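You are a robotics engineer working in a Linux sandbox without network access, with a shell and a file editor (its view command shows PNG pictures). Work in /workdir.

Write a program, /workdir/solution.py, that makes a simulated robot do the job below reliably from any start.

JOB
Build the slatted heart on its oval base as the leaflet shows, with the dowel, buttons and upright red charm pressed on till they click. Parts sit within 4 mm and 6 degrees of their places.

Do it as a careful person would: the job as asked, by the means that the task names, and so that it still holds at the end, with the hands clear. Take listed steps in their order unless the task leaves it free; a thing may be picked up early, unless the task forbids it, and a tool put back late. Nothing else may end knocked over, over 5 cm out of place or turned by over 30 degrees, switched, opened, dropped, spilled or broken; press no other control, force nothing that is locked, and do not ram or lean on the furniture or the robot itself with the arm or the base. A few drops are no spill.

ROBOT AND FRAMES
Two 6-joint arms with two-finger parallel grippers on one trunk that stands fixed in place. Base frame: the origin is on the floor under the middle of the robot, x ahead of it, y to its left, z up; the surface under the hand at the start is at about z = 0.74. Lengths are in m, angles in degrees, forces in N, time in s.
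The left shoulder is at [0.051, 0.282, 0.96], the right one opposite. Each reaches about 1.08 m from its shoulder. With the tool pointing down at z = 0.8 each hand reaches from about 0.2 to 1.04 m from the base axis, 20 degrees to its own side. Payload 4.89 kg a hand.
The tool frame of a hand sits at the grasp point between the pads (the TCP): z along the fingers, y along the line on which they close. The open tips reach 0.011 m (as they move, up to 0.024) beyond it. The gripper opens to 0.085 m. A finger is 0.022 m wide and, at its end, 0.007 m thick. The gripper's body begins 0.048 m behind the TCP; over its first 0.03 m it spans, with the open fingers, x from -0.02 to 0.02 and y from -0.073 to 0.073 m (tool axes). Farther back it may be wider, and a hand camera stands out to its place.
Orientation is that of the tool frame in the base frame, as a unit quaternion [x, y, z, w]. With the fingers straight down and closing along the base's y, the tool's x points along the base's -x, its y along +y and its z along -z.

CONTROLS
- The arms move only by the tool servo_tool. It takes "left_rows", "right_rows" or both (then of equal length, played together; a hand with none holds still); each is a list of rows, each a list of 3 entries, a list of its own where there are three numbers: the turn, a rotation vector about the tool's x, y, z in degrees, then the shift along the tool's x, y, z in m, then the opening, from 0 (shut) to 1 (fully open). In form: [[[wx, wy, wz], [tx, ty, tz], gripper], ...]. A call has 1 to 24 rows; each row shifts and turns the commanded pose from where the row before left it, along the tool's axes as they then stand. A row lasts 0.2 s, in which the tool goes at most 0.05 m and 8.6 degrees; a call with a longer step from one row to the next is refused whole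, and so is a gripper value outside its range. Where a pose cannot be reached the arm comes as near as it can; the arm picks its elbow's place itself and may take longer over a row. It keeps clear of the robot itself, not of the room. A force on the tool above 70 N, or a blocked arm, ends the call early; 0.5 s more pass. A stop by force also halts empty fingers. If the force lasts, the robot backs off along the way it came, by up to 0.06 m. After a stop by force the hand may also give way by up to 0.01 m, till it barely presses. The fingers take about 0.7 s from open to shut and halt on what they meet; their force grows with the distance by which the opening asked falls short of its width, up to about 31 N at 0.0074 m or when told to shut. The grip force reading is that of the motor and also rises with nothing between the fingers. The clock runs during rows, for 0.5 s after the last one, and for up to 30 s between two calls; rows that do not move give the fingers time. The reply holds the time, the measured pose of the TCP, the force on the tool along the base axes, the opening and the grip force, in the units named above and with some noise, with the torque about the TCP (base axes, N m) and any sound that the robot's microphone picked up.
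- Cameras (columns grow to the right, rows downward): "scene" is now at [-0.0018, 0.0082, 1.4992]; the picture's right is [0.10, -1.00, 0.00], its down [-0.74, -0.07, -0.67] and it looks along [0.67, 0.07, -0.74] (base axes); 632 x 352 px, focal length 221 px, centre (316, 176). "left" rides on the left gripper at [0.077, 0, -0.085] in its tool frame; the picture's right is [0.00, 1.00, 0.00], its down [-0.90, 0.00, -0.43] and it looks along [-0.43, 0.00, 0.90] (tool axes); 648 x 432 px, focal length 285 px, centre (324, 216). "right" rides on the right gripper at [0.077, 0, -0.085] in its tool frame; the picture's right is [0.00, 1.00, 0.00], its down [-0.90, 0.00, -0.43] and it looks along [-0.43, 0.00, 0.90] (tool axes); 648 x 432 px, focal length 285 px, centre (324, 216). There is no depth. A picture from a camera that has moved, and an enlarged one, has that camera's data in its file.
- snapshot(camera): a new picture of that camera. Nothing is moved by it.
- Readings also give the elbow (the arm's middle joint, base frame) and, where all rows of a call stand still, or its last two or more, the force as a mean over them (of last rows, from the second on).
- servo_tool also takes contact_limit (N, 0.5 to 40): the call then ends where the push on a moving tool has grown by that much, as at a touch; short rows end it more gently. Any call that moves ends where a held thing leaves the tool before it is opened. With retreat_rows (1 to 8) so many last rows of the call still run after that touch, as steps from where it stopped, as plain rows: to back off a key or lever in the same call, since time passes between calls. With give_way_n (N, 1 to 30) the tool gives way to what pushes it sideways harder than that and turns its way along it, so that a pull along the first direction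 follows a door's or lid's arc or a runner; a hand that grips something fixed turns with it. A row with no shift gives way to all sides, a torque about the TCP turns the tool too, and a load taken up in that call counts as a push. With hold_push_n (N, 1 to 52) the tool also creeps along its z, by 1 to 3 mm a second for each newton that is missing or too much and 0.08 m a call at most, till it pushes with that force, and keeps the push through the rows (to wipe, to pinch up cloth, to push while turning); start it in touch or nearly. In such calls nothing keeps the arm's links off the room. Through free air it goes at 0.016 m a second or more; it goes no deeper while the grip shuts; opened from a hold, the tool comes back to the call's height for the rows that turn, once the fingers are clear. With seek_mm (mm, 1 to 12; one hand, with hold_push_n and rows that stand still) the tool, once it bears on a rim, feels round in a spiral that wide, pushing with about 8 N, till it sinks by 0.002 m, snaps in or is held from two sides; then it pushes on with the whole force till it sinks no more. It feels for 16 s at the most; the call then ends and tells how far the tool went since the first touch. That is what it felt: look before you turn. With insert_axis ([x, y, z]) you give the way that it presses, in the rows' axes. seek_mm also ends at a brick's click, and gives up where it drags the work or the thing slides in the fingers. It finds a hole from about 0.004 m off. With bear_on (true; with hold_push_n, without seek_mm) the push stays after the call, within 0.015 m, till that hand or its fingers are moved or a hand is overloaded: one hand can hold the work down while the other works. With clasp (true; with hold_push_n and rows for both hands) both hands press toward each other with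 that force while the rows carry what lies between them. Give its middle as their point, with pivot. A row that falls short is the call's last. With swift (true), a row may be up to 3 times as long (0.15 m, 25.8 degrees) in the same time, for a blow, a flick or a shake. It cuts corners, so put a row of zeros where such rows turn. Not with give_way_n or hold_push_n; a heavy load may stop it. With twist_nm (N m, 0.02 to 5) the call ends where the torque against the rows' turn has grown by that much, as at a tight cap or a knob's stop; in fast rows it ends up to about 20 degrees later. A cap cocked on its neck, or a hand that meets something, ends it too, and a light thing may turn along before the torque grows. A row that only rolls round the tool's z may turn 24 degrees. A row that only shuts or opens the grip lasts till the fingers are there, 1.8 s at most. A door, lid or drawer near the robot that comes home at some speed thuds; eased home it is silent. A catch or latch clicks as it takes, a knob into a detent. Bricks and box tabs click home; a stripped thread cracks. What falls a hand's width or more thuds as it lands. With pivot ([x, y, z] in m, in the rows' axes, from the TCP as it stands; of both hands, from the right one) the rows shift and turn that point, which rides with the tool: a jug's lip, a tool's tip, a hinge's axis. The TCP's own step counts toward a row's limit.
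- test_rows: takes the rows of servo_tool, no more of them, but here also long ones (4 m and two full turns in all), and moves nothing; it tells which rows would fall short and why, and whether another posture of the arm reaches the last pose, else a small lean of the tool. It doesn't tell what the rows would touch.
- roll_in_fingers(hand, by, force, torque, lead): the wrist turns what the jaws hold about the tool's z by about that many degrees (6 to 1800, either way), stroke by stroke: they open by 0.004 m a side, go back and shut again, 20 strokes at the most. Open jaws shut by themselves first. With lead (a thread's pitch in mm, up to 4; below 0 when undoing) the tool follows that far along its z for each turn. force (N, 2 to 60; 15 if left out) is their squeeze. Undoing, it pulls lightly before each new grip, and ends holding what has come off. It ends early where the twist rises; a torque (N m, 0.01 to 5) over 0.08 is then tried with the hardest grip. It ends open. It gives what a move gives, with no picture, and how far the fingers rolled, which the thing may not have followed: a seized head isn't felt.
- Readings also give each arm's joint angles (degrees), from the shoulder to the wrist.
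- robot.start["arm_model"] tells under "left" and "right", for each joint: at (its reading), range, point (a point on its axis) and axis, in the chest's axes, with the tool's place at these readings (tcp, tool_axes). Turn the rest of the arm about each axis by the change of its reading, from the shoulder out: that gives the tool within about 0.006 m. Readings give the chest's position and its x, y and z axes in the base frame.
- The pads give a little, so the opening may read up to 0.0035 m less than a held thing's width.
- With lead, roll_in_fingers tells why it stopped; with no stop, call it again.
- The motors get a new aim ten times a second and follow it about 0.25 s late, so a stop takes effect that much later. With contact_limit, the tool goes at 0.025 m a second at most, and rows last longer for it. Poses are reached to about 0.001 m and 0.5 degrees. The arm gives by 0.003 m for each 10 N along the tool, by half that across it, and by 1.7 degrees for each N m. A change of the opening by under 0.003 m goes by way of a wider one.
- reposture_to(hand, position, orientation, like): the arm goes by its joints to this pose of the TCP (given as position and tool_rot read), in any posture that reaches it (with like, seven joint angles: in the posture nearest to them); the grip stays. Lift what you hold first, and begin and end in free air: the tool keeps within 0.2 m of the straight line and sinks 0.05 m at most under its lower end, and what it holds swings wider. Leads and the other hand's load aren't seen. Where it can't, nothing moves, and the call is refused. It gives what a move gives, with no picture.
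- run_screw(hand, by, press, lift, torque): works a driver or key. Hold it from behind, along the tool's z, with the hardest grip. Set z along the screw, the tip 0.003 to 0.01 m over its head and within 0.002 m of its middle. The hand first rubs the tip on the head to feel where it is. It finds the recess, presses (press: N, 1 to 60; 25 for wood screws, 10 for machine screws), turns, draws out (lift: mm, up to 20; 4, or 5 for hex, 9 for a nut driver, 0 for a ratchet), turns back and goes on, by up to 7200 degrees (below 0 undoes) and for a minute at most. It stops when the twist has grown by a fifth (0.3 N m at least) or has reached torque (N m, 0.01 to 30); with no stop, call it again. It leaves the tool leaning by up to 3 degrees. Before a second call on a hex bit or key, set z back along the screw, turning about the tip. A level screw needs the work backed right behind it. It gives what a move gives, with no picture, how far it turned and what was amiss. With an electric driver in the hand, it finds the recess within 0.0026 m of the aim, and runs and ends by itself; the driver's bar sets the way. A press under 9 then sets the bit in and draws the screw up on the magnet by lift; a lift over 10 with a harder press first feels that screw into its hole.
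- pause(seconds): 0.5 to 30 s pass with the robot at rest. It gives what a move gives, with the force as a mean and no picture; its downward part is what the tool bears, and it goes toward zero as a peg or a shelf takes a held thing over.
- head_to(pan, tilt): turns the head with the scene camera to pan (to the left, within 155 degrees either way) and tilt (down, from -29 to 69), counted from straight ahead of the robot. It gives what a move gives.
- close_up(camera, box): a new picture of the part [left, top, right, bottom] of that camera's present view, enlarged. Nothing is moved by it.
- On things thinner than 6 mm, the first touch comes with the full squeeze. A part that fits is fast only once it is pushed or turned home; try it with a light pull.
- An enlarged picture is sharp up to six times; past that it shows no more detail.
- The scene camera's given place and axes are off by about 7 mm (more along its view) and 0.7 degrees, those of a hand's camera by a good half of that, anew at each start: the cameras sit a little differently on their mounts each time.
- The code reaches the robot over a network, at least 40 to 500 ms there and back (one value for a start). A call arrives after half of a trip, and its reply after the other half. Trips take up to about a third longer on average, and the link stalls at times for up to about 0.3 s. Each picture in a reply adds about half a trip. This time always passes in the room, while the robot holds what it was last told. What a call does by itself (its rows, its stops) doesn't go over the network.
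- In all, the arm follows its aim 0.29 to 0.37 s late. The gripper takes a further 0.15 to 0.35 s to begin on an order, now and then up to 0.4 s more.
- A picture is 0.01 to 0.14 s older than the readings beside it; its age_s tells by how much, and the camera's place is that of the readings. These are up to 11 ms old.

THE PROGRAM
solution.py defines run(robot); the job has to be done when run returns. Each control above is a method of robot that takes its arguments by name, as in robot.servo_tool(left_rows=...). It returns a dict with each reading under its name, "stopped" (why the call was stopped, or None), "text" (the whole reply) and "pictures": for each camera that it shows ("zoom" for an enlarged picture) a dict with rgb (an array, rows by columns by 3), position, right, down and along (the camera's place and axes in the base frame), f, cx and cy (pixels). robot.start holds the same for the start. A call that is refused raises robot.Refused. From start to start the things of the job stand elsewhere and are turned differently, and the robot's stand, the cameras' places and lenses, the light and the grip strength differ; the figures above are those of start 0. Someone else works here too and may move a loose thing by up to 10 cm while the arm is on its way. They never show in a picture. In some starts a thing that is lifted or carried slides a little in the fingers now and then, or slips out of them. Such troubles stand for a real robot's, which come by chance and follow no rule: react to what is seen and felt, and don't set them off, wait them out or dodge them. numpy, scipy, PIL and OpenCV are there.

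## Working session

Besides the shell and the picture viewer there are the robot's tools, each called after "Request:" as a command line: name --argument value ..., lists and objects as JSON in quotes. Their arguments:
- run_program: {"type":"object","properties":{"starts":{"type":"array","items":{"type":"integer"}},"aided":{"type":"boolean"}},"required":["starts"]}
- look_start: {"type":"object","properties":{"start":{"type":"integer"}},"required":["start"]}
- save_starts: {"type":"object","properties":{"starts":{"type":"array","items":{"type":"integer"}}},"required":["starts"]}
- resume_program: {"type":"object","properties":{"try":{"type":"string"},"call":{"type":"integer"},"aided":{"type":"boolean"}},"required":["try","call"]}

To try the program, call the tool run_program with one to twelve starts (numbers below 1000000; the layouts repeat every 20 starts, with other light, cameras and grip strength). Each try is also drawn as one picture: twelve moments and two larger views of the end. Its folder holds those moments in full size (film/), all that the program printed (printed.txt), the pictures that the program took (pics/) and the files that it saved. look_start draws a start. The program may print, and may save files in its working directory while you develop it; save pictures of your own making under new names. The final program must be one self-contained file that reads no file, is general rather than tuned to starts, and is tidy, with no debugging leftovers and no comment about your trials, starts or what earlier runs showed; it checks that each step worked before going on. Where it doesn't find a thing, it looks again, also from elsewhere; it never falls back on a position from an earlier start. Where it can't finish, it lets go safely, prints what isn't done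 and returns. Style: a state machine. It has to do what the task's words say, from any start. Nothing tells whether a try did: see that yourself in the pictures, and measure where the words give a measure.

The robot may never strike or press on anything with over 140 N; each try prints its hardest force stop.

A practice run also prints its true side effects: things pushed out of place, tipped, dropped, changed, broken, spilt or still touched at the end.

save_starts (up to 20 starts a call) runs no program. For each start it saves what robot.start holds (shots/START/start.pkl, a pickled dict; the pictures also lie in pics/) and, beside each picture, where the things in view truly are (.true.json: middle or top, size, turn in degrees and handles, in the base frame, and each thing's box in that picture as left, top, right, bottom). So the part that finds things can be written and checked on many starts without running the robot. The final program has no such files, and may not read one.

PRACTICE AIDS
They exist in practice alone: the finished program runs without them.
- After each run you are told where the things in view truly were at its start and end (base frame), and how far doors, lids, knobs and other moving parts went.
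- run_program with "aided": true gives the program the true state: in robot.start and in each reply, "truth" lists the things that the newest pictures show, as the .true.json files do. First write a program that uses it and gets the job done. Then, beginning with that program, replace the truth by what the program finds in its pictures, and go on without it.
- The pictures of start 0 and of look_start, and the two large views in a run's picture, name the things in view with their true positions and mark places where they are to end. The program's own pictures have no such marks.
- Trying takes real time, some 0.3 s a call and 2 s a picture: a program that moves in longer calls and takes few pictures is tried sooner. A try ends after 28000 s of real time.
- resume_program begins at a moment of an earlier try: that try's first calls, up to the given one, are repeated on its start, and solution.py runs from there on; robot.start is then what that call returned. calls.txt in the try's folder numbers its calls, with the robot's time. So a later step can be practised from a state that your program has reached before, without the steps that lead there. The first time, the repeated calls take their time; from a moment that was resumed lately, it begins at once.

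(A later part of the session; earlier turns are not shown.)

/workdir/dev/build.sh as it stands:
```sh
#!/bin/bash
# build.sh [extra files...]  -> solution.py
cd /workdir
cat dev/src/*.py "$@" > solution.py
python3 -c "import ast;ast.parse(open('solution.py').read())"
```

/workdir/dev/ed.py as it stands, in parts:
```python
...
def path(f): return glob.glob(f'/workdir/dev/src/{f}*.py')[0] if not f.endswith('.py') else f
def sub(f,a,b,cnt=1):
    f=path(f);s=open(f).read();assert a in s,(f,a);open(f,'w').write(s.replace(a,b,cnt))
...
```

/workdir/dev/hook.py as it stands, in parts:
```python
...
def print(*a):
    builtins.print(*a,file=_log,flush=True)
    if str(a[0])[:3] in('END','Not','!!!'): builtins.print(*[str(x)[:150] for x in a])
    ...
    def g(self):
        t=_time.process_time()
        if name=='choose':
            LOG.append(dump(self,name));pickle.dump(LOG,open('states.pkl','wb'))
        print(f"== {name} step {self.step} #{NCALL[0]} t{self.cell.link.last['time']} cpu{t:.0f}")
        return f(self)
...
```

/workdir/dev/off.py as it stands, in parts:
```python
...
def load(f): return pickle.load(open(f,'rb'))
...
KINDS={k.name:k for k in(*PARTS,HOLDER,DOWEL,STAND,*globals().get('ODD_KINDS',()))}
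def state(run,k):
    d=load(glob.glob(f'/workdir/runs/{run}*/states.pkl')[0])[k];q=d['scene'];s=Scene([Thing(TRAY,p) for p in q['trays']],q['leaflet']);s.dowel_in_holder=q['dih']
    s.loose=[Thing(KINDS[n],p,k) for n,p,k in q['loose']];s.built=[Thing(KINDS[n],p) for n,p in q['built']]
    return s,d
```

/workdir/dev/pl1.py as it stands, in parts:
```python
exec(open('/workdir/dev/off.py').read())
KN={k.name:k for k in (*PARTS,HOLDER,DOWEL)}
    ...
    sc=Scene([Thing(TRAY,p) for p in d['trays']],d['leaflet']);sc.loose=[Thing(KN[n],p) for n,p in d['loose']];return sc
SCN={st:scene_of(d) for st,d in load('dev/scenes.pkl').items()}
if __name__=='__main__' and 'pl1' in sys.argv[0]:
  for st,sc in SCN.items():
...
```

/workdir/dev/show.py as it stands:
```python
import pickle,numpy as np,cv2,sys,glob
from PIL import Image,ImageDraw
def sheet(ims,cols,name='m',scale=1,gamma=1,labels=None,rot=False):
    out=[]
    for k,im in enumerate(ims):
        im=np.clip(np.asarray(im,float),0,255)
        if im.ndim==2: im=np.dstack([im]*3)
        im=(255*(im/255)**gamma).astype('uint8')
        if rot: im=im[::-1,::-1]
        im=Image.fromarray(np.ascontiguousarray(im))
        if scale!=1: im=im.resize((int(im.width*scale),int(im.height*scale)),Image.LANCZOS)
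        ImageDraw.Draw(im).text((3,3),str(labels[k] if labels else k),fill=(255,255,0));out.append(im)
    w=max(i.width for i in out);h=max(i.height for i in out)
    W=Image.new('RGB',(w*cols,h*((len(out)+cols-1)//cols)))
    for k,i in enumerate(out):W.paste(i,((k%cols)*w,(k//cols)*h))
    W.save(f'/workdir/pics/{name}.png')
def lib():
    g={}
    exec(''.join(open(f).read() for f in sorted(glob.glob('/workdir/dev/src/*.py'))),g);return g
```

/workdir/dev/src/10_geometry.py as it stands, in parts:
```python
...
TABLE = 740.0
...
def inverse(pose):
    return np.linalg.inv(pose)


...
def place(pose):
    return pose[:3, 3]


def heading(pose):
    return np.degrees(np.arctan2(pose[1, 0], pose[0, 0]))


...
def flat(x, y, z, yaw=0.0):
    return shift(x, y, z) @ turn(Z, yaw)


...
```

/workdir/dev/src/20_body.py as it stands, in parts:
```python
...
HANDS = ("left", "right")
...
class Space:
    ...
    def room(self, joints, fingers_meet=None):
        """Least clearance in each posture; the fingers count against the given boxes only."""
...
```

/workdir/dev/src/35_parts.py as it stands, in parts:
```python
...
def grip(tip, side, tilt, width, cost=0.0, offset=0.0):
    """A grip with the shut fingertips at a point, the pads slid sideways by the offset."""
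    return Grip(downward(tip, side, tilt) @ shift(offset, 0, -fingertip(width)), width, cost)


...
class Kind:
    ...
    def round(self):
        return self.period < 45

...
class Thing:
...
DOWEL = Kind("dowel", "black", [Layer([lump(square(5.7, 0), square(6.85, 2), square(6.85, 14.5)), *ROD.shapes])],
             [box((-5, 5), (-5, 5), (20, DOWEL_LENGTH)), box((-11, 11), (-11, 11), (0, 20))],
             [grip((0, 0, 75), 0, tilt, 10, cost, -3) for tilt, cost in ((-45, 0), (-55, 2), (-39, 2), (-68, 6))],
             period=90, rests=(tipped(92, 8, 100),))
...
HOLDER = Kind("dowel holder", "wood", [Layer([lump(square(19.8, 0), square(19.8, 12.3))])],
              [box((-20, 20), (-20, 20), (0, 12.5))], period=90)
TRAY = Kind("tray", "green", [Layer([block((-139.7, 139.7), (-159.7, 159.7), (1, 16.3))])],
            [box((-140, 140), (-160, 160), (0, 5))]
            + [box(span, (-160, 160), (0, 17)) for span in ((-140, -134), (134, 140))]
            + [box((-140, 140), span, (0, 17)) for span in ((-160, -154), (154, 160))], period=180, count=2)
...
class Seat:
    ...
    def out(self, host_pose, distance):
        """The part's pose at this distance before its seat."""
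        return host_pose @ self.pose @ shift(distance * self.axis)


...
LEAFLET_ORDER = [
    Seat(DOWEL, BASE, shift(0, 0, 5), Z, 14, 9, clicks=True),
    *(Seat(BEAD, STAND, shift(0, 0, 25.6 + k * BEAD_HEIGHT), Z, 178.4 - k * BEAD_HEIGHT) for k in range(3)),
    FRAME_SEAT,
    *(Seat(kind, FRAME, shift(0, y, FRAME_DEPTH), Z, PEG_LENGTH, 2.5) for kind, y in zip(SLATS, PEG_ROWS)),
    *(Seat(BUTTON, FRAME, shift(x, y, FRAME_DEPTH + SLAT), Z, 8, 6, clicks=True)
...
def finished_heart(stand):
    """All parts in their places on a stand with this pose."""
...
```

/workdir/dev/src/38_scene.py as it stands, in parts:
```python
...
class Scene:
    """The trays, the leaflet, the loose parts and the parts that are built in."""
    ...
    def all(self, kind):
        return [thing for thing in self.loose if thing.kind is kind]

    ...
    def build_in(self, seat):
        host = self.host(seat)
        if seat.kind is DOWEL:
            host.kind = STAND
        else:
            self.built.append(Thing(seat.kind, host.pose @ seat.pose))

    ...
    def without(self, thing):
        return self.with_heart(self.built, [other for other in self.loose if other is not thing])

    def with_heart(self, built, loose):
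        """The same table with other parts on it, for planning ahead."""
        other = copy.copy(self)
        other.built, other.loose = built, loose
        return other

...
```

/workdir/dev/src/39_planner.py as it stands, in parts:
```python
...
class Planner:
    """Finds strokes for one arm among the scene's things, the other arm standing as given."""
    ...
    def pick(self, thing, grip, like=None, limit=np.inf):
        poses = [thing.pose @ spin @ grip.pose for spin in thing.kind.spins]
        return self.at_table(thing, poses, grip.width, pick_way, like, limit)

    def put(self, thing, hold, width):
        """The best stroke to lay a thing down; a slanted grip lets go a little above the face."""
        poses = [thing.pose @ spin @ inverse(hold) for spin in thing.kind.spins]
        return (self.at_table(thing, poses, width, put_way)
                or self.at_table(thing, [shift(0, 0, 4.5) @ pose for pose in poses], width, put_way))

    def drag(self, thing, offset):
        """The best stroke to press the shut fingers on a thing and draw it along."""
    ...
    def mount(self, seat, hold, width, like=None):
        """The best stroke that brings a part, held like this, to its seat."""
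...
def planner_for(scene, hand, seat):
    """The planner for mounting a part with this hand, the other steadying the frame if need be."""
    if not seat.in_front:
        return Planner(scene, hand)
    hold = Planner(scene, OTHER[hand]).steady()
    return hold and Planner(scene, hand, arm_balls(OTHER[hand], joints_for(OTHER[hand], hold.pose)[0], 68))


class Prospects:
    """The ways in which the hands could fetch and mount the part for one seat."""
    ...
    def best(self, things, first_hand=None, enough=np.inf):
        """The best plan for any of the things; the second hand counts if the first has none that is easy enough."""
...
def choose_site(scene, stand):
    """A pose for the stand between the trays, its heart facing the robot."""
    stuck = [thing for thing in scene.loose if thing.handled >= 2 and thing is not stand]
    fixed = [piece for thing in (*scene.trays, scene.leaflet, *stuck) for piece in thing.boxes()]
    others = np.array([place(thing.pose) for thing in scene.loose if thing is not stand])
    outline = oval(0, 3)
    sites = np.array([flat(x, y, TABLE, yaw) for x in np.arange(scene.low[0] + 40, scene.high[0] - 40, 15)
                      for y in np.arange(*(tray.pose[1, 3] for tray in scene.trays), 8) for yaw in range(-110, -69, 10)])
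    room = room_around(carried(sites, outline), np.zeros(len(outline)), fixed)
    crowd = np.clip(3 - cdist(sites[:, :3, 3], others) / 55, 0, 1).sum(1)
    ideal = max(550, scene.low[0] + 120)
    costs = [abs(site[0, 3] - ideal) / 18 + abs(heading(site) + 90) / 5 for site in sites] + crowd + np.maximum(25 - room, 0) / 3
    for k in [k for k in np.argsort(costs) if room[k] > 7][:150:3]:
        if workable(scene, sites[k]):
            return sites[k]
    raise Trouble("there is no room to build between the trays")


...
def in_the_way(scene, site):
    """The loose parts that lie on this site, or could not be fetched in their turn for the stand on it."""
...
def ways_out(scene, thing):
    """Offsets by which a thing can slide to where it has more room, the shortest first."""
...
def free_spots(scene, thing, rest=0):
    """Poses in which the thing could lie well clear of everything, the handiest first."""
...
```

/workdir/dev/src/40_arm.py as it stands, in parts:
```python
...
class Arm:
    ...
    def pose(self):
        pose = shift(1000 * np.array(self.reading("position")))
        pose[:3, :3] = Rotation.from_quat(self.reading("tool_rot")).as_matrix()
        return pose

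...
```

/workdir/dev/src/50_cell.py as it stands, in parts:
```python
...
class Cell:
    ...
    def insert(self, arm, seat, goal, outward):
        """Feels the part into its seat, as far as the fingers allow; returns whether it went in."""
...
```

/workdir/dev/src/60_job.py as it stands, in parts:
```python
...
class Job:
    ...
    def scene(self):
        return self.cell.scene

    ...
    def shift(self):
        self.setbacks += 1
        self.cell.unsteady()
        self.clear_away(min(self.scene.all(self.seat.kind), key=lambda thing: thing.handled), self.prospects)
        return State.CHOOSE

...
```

```bash
cd /workdir; cat > dev/pl3.py <<'E'
exec(open('/workdir/dev/off.py').read())
def scene_of(d):
    sc=Scene([Thing(TRAY,p) for p in d['trays']],d['leaflet']);sc.loose=[Thing(KINDS[n],p) for n,p in d['loose']];return sc
SCN={st:scene_of(d) for st,d in load('dev/scenes.pkl').items()}
def free_relocate(sc,thing,spots):
    kind,hands=thing.kind,[]
    for h in HANDS:
        pl=Planner(sc.without(thing),h)
        grips=[g for g in (kind.turning_grips if thing.rest else ()) or kind.grips if pl.pick(thing,g)]
        hands+=[(h,pl,grips)] if grips else []
    for spot in spots if hands else ():
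        for h,pl,grips in hands:
            if any(pl.put(Thing(kind,spot),inverse(g.pose),g.width) for g in grips): return h,spot
    return 'nogrip' if not hands else None
def free_drag(sc,thing):
    for off in itertools.islice(ways_out(sc,thing),24):
        moved=Thing(thing.kind,shift(off)@thing.pose)
        for h in HANDS:
            pl=Planner(sc.without(thing),h)
            if pl.drag(thing,off) and any(pl.pick(moved,g) for g in (*thing.kind.grips,*thing.kind.turning_grips)): return h,off
def clear(sc,thing,pros):
    thing.handled+=1
    spots=free_spots(pros.scene,thing,0)[:240:3]
    r=free_relocate(sc,thing,(s for s in spots if pros.best([Thing(thing.kind,s)],enough=99)))
    if r and r!='nogrip': thing.pose=r[1];return f'{thing.kind.name}>{r[0][0]}'
    d=free_drag(sc,thing)
    if d: thing.pose=shift(d[1])@thing.pose
    return f'{thing.kind.name}({r}) drag {d and d[1].round()}'
def simulate(st,sc):
    t=time.time();out=[]
    if not sc.all(DOWEL): sc.loose.append(Thing(DOWEL,sc.all(HOLDER)[0].pose))
    pl=Prospects(sc,LEAFLET_ORDER[0]).best(sc.all(DOWEL),None,15);out.append(f'dowel {pl and (pl.hand[0],round(pl.cost))}')
    sc.loose.remove(sc.all(DOWEL)[0]);sc.dowel_in_holder=False;sc.build_in(LEAFLET_ORDER[0])
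    try: site=choose_site(sc,sc.stand)
    except Trouble: print(st,out,'no site',sc.low,time.time()-t);return
    out.append(f'low {sc.low.round()} site {place(site)[:2].round()} {heading(site):.0f} {time.time()-t:.0f}s');t=time.time()
    while True:
        x=next(in_the_way(sc,site),None)
        if not x: break
        out.append(clear(sc,*x))
    r=free_relocate(sc,sc.stand,[site]);out.append(f'stand {r and r[0][0]} {time.time()-t:.0f}s');t=time.time()
    s=sc.stand;sc.loose.remove(s);s.pose=site;sc.built.append(s);hands=''
    for seat in LEAFLET_ORDER[1:]:
        for k in range(3):
            if not sc.all(seat.kind): pl=None;hands+='?';break
            pr=Prospects(sc,seat);pl=pr.best(sc.all(seat.kind),None,15)
            if pl: break
            out.append('SHIFT '+clear(sc,sc.all(seat.kind)[0],pr))
        if pl: sc.loose.remove(pl.thing);hands+=f' {pl.hand[0]}{pl.cost:.0f}'
        else: hands+=' X'
        sc.build_in(seat)
    print(st,*out,hands,f'{time.time()-t:.0f}s',flush=True)
if __name__=='__main__':
    for st in sys.argv[1:]:
        simulate(st,SCN[int(st)] if st.isdigit() else state(st,0)[0])
E
export OMP_NUM_THREADS=1 OPENBLAS_NUM_THREADS=1
(timeout 550 python3 dev/pl3.py 0 1 2 3 4 5 6 7 > /tmp/a.txt 2>&1 &  timeout 550 python3 dev/pl3.py 8 9 10 11 12 13 15 16 > /tmp/b.txt 2>&1; wait); cat /tmp/a.txt /tmp/b.txt
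```

```text
0 dowel ('r', 10) low [ 494. -385.] site [609.  91.] -90 1s button>l stand l 6s  r9 r10 r12 r12 l27 l20 l20 l17 r18 r18 r19 r19 r21 r21 r23 r31 r15 24s
1 dowel ('r', 11) low [ 246. -436.] site [541.  16.] -90 1s button(nogrip) drag [ -8. -18.   0.] stand l 9s  r7 r9 r10 r13 l27 l25 l25 l18 r18 r18 r20 r20 r20 r21 r24 r26 r20 32s
2 dowel ('r', 11) low [ 246. -436.] site [541.  56.] -90 1s frame>r stand l 10s  r8 r8 r14 r12 l45 l25 l25 l18 r18 r18 r20 r21 r21 r21 r25? X r20 27s
3 ["dowel ('r', 10)"] no site [ 601.56 -385.46] 0.7708709239959717
4 ["dowel ('r', 11)"] no site [ 601.2  -385.33] 0.7666614055633545
5 dowel ('r', 9) low [ 376. -534.] site [ 551. -138.] -90 1s purple slat(nogrip) drag [ 14. -14.   0.] bead>l stand l 4s  r7 r8 r8 r15 l28 l48 r53 l18 r17 r18 r21 r21 r22 r22 r31 r31 r19 36s
6 dowel ('r', 10) low [ 573. -435.] site [673.   1.] -90 2s button>l button>l button>l button>l stand l 15s  r9 r9 r11 r12 l29 l20 l20 l17 r18 r18 r18 r18 r18 r19 r22 r36 r17 44s
7 dowel ('r', 10) low [ 525. -385.] site [640.  43.] -90 1s frame(nogrip) drag [  8. -18.   0.] bead>l button>l button>l button>l button>l stand l 24s  r9 r9 r18 r16 l29 l20 l20 l17 r18 r18 r18 r19 r19 r20 r24 r28 r15 39s
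8 dowel ('r', 10) low [ 353. -386.] site [558.  98.] -90 1s blue slat>l stand l 5s  r9 r10 r10 r16 l28 l42 l49 l17 r18 r18 r18 r18 r21 r22 r28 r36 r15 40s
9 dowel ('r', 10) low [ 441. -436.] site [556.  56.] -90 1s frame>l stand l 8s  r8 r9 r9 r16 l29 l25 l21 l17 r18 r18 r19 r19 r22 r22 r26 r27 r17 30s
10 dowel ('r', 10) low [ 274. -336.] site [554. 156.] -90 1s stand l 3s SHIFT button(nogrip) drag [18.  8.  0.]  r9 r10 r10 r16 l26 l24 l24 l17 r18 r18 r20 r20 r21 r22 r26 r31 r19 47s
11 dowel ('r', 10) low [ 464. -449.] site [579.  75.] -90 1s button>l stand l 8s  r9 r10 l18 r11 l29 l21 l20 l17 r18 r18 r18 r18 r19 r19 r22 r22 r15 24s
12 dowel ('r', 8) low [ 270. -535.] site [ 550. -115.] -90 1s stand l 3s  r6 r7 r7 r12 l27 l26 l27 l18 r18 r18 r20 r21 r21 r26 r28 r29 r30 36s
13 dowel ('r', 9) low [ 255. -435.] site [550.  57.] -90 1s stand l 4s  r8 r8 r9 r11 l31 l43 l25 l17 r18 r19 r20 r21 r22 r22 r24 r27 r26 40s
15 dowel ('r', 9) low [ 275. -385.] site [555. 107.] -90 1s stand l 3s  r9 r9 r10 r11 l26 l42 l23 l17 r18 r18 r19 r19 r20 r22 r26 r27 r17 27s
16 ["dowel ('r', 10)"] no site [ 574.3  -336.07] 0.53462815284729
```

```bash
cd /workdir; cat > /tmp/t1.py <<'E'
import sys;sys.argv=['x'];__name__='m'
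exec(open('/workdir/dev/pl3.py').read())
def why(scene,site):
    for number, hand, drift in ((5, "left", (14, 6)), (16, "right", (-6, -6)), (17, "right", (14, -6)), (4, "right", (0, 0)),(8, "left", (-6, 6)), (9, "right", (14, -6)), (15, "right", (0, 0))):
        seat = LEAFLET_ORDER[number]
        planner = planner_for(scene.with_heart(finished_heart(shift(*drift, 0) @ site)[:number], []), hand, seat)
        if not planner: return f'S{number}'
        if not any(planner.mount(seat, inverse(grip.pose), grip.width) for grip in seat.kind.grips): return f'm{number}'
    return 'ok'
for st in (3,16):
    sc=SCN[st];print(st,[(place(t.pose).round(),round(heading(t.pose))) for t in sc.trays],place(sc.leaflet.pose),sc.low,sc.high)
    y=np.mean([t.pose[1,3] for t in sc.trays])
    for x in range(610,740,15):
        print(x,[why(sc,flat(x,y+dy,TABLE,yaw)) for dy in (-30,0,30) for yaw in (-110,-100,-90,-80,-70)])
E
python3 /tmp/t1.py
```

```text
3 [(array([ 783., -246.,  740.]), -90), (array([779., 374., 740.]), -98)] [1111.21  -26.64  739.98] [ 601.56 -385.46] [955.78 534.05]
610 ['ok', 'ok', 'ok', 'ok', 'ok', 'ok', 'ok', 'ok', 'ok', 'ok', 'ok', 'ok', 'ok', 'S5', 'S5']
625 ['ok', 'ok', 'ok', 'ok', 'ok', 'ok', 'ok', 'ok', 'S5', 'S5', 'ok', 'ok', 'S5', 'S5', 'S5']
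640 ['ok', 'ok', 'ok', 'ok', 'S5', 'ok', 'ok', 'S5', 'S5', 'S5', 'ok', 'S5', 'S5', 'S5', 'S5']
655 ['ok', 'ok', 'ok', 'S5', 'S5', 'ok', 'S5', 'S5', 'S5', 'S5', 'S5', 'S5', 'S5', 'S5', 'S5']
670 ['ok', 'S5', 'S5', 'S5', 'S5', 'S5', 'S5', 'S5', 'S5', 'S5', 'S5', 'S5', 'S5', 'S5', 'S5']
685 ['S5', 'S5', 'S5', 'S5', 'S5', 'S5', 'S5', 'S5', 'S5', 'S5', 'S5', 'S5', 'S5', 'S5', 'S5']
700 ['S5', 'S5', 'S5', 'S5', 'S5', 'S5', 'S5', 'S5', 'S5', 'S5', 'S5', 'S5', 'S5', 'S5', 'S5']
715 ['S5', 'S5', 'S5', 'S5', 'S5', 'S5', 'S5', 'S5', 'S5', 'S5', 'S5', 'S5', 'S5', 'S5', 'S5']
730 ['S5', 'S5', 'S5', 'S5', 'S5', 'S5', 'S5', 'S5', 'S5', 'S5', 'S5', 'S5', 'S5', 'S5', 'S5']
16 [(array([ 734., -196.,  740.]), -90), (array([739., 354., 740.]), -91)] [1053.69   27.24  739.96] [ 574.3  -336.07] [901.74 497.63]
610 ['ok', 'ok', 'ok', 'ok', 'ok', 'ok', 'ok', 'ok', 'ok', 'S5', 'ok', 'ok', 'S5', 'S5', 'S5']
625 ['ok', 'ok', 'ok', 'ok', 'ok', 'ok', 'ok', 'S5', 'S5', 'S5', 'ok', 'S5', 'S5', 'S5', 'S5']
640 ['ok', 'ok', 'ok', 'S5', 'S5', 'ok', 'S5', 'S5', 'S5', 'S5', 'S5', 'S5', 'S5', 'S5', 'S5']
655 ['ok', 'ok', 'S5', 'S5', 'S5', 'ok', 'S5', 'S5', 'S5', 'S5', 'S5', 'S5', 'S5', 'S5', 'S5']
670 ['ok', 'S5', 'S5', 'S5', 'S5', 'S5', 'S5', 'S5', 'S5', 'S5', 'S5', 'S5', 'S5', 'S5', 'S5']
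685 ['S5', 'S5', 'S5', 'S5', 'S5', 'S5', 'S5', 'S5', 'S5', 'S5', 'S5', 'S5', 'S5', 'S5', 'S5']
700 ['S5', 'S5', 'S5', 'S5', 'S5', 'S5', 'S5', 'S5', 'S5', 'S5', 'S5', 'S5', 'S5', 'S5', 'S5']
715 ['S5', 'S5', 'S5', 'S5', 'S5', 'S5', 'S5', 'S5', 'S5', 'S5', 'S5', 'S5', 'S5', 'S5', 'S5']
730 ['S5', 'S5', 'S5', 'S5', 'S5', 'S5', 'S5', 'S5', 'S5', 'S5', 'S5', 'S5', 'S5', 'S5', 'S5']
```

```bash
cd /workdir; python3 - <<'E'
import json,glob
d=json.load(open(glob.glob('shots/3/pics/*scene*.true.json')[0]))
L=d if isinstance(d,list) else d.get('things',d)
for t in L: print({k:v for k,v in t.items() if k!='box'} if isinstance(t,dict) else t)
E
```

```text
{'name': 'oval base', 'centre': [0.811, 0.024, 0.749], 'size': [0.176, 0.128, 0.019], 'yaw': 171.0, 'tilt': 0, 'foot_top_z': [0.74, 0.759]}
{'name': 'large bead', 'centre': [1.027, -0.421, 0.752], 'size': [0.03, 0.028, 0.023], 'yaw': -35.0, 'tilt': 0, 'foot_top_z': [0.74, 0.763]}
{'name': 'large bead', 'centre': [0.594, -0.315, 0.752], 'size': [0.03, 0.028, 0.023], 'yaw': 67.0, 'tilt': 0, 'foot_top_z': [0.74, 0.763]}
{'name': 'large bead', 'centre': [0.729, -0.227, 0.757], 'size': [0.03, 0.028, 0.023], 'yaw': -54.0, 'tilt': 0, 'foot_top_z': [0.745, 0.768]}
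{'name': 'batten frame', 'centre': [0.84, -0.17, 0.761], 'size': [0.068, 0.141, 0.032], 'yaw': -90.0, 'tilt': 0, 'foot_top_z': [0.745, 0.777]}
{'name': 'white slat', 'centre': [0.88, 0.362, 0.756], 'size': [0.135, 0.061, 0.006], 'yaw': -98.0, 'tilt': 0, 'foot_top_z': [0.753, 0.759]}
{'name': 'blue slat', 'centre': [0.746, 0.38, 0.756], 'size': [0.193, 0.028, 0.006], 'yaw': -98.0, 'tilt': 0, 'foot_top_z': [0.753, 0.759]}
{'name': 'purple slat', 'centre': [0.778, 0.161, 0.747], 'size': [0.209, 0.031, 0.014], 'yaw': 8.0, 'tilt': 0, 'foot_top_z': [0.74, 0.754]}
{'name': 'black slat', 'centre': [0.676, 0.389, 0.756], 'size': [0.206, 0.053, 0.006], 'yaw': -98.0, 'tilt': 0, 'foot_top_z': [0.753, 0.759]}
{'name': 'square dowel', 'centre': [0.9, -0.34, 0.844], 'size': [0.022, 0.022, 0.199], 'yaw': -90.0, 'tilt': 0, 'foot_top_z': [0.745, 0.944]}
{'name': 'wooden button', 'centre': [0.691, -0.286, 0.752], 'size': [0.016, 0.015, 0.013], 'yaw': 127.0, 'tilt': 0, 'foot_top_z': [0.745, 0.758]}
{'name': 'wooden button', 'centre': [0.825, -0.333, 0.752], 'size': [0.016, 0.015, 0.013], 'yaw': -23.0, 'tilt': 0, 'foot_top_z': [0.745, 0.758]}
{'name': 'wooden button', 'centre': [0.683, 0.055, 0.747], 'size': [0.016, 0.015, 0.013], 'yaw': -21.0, 'tilt': 0, 'foot_top_z': [0.74, 0.753]}
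{'name': 'wooden button', 'centre': [0.865, -0.262, 0.752], 'size': [0.016, 0.015, 0.013], 'yaw': -155.0, 'tilt': 0, 'foot_top_z': [0.745, 0.758]}
{'name': 'wooden button', 'centre': [0.656, -0.333, 0.752], 'size': [0.016, 0.015, 0.013], 'yaw': 137.0, 'tilt': 0, 'foot_top_z': [0.745, 0.758]}
{'name': 'wooden button', 'centre': [0.778, -0.357, 0.752], 'size': [0.016, 0.015, 0.013], 'yaw': 77.0, 'tilt': 0, 'foot_top_z': [0.745, 0.758]}
```

```bash
cd /workdir; ls shots/3 shots/3/pics runs/041_start3 | head -40; grep -n "site" runs/041_start3/log.txt | head -3; python3 - <<'E'
import pickle,numpy as np
for s in range(8):
    try:
        L=pickle.load(open(f'/workdir/runs/041_start{s}/states.pkl','rb'));d=L[-1];print(s,d['step'],None if d['site'] is None else d['site'][:2,3].round())
    except Exception as e: print(s,e)
E
```

```text
runs/041_start3:
calls.txt
f001_locate.jpg
f002_locate.jpg
f003_locate.jpg
f004_measure_hold.jpg
f005_measure_host.jpg
f006_measure_host.jpg
f007_measure_host.jpg
f008_measure_host.jpg
f009_measure_host.jpg
f010_measure_host.jpg
f011_misfit.jpg
f012_locate.jpg
f013_locate.jpg
f014_locate.jpg
f015_locate.jpg
f016_measure_hold.jpg
f017_measure_host.jpg
f018_measure_host.jpg
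f019_misfit.jpg
f020_misfit.jpg
f021_misfit.jpg
f022_misfit.jpg
f023_misfit.jpg
f024_locate.jpg
f025_measure_hold.jpg
f026_measure_host.jpg
f027_measure_host.jpg
f028_misfit.jpg
f029_misfit.jpg
f030_misfit.jpg
f031_misfit.jpg
f032_misfit.jpg
f033_locate.jpg
f034_measure_hold.jpg
f035_measure_hold.jpg
f036_measure_hold.jpg
f037_measure_hold.jpg
f038_measure_hold.jpg
0 0 None
1 0 None
2 0 None
3 17 [673.  19.]
4 5 [686.  10.]
5 1 [ 548. -138.]
6 18 [675. -32.]
7 1 [641.  51.]
```

```bash
cd /workdir; cat dev/ed.py; python3 - <<'E'
import sys;sys.path.insert(0,'dev')
from ed import *
sub('39','ideal = max(550, scene.low[0] + 120)','ideal = np.clip(scene.low[0] + 120, 550, 600)')
sub('39','np.arange(scene.low[0] + 40, scene.high[0] - 40, 15)','np.arange(scene.low[0] + 35, scene.high[0] - 40, 15)')
sub('39','if room[k] > 7][:150:3]:','if room[k] > 7][:600:3]:')
E
export OMP_NUM_THREADS=1 OPENBLAS_NUM_THREADS=1
(timeout 550 python3 dev/pl3.py 3 16 > /tmp/a.txt 2>&1 &  timeout 550 python3 dev/pl3.py 4 6  > /tmp/b.txt 2>&1; wait); cat /tmp/a.txt /tmp/b.txt; dev/build.sh dev/hook.py
```

```text
import glob
def path(f): return glob.glob(f'/workdir/dev/src/{f}*.py')[0] if not f.endswith('.py') else f
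def sub(f,a,b,cnt=1):
    f=path(f);s=open(f).read();assert a in s,(f,a);open(f,'w').write(s.replace(a,b,cnt))
def method(f,name,new):
    """replace a def (method or function) by new text"""
    import re
    f=path(f);s=open(f).read()
    m=re.search(r'^( *)(?:@\w+\n *)?def '+name+r'\(',s,re.M);assert m,name
    ind=len(m.group(1));lines=s[m.start():].split('\n');k=1
    if lines[0].strip().startswith('@'): k=2
    while k<len(lines) and (not lines[k].strip() or len(lines[k])-len(lines[k].lstrip())>ind): k+=1
    while not lines[k-1].strip(): k-=1
    rest=lines[k:]
    if not new:
        while rest and not rest[0].strip(): rest=rest[1:]
    open(f,'w').write(s[:m.start()]+(new.rstrip('\n')+'\n' if new else '')+'\n'.join(rest))
3 dowel ('r', 10) low [ 602. -385.] site [637.  50.] -90 1s purple slat>l button>l button>l stand l 8s  r9 r10 r11 r12 l32 l21 l38 l17 r18 r18 r19 r19 r19 r19 r22 r22 r15 26s
16 dowel ('r', 10) low [ 574. -336.] site [609.  76.] -90 1s bead>l bead>l button>l button>l stand l 10s  r9 r9 r10 r12 l29 l21 l20 l17 r18 r18 r19 r18 r22 r23 r32 r34 r16 60s
4 dowel ('r', 11) low [ 601. -385.] site [636.  42.] -90 1s frame>l button>l stand l 8s SHIFT button(nogrip) drag [14. 14.  0.]  r10 r11 r11 r11 l28 l21 l21 l17 r18 r18 r20 r21 r22 r27 r34 r21? X 60s
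6 dowel ('r', 10) low [ 573. -435.] site [608. -39.] -90 1s button>l button>l button>l stand l 21s  r8 r9 r10 r12 l29 l21 l21 l17 r18 r18 r18 r18 r19 r19 r26 l22 r17 48s
```

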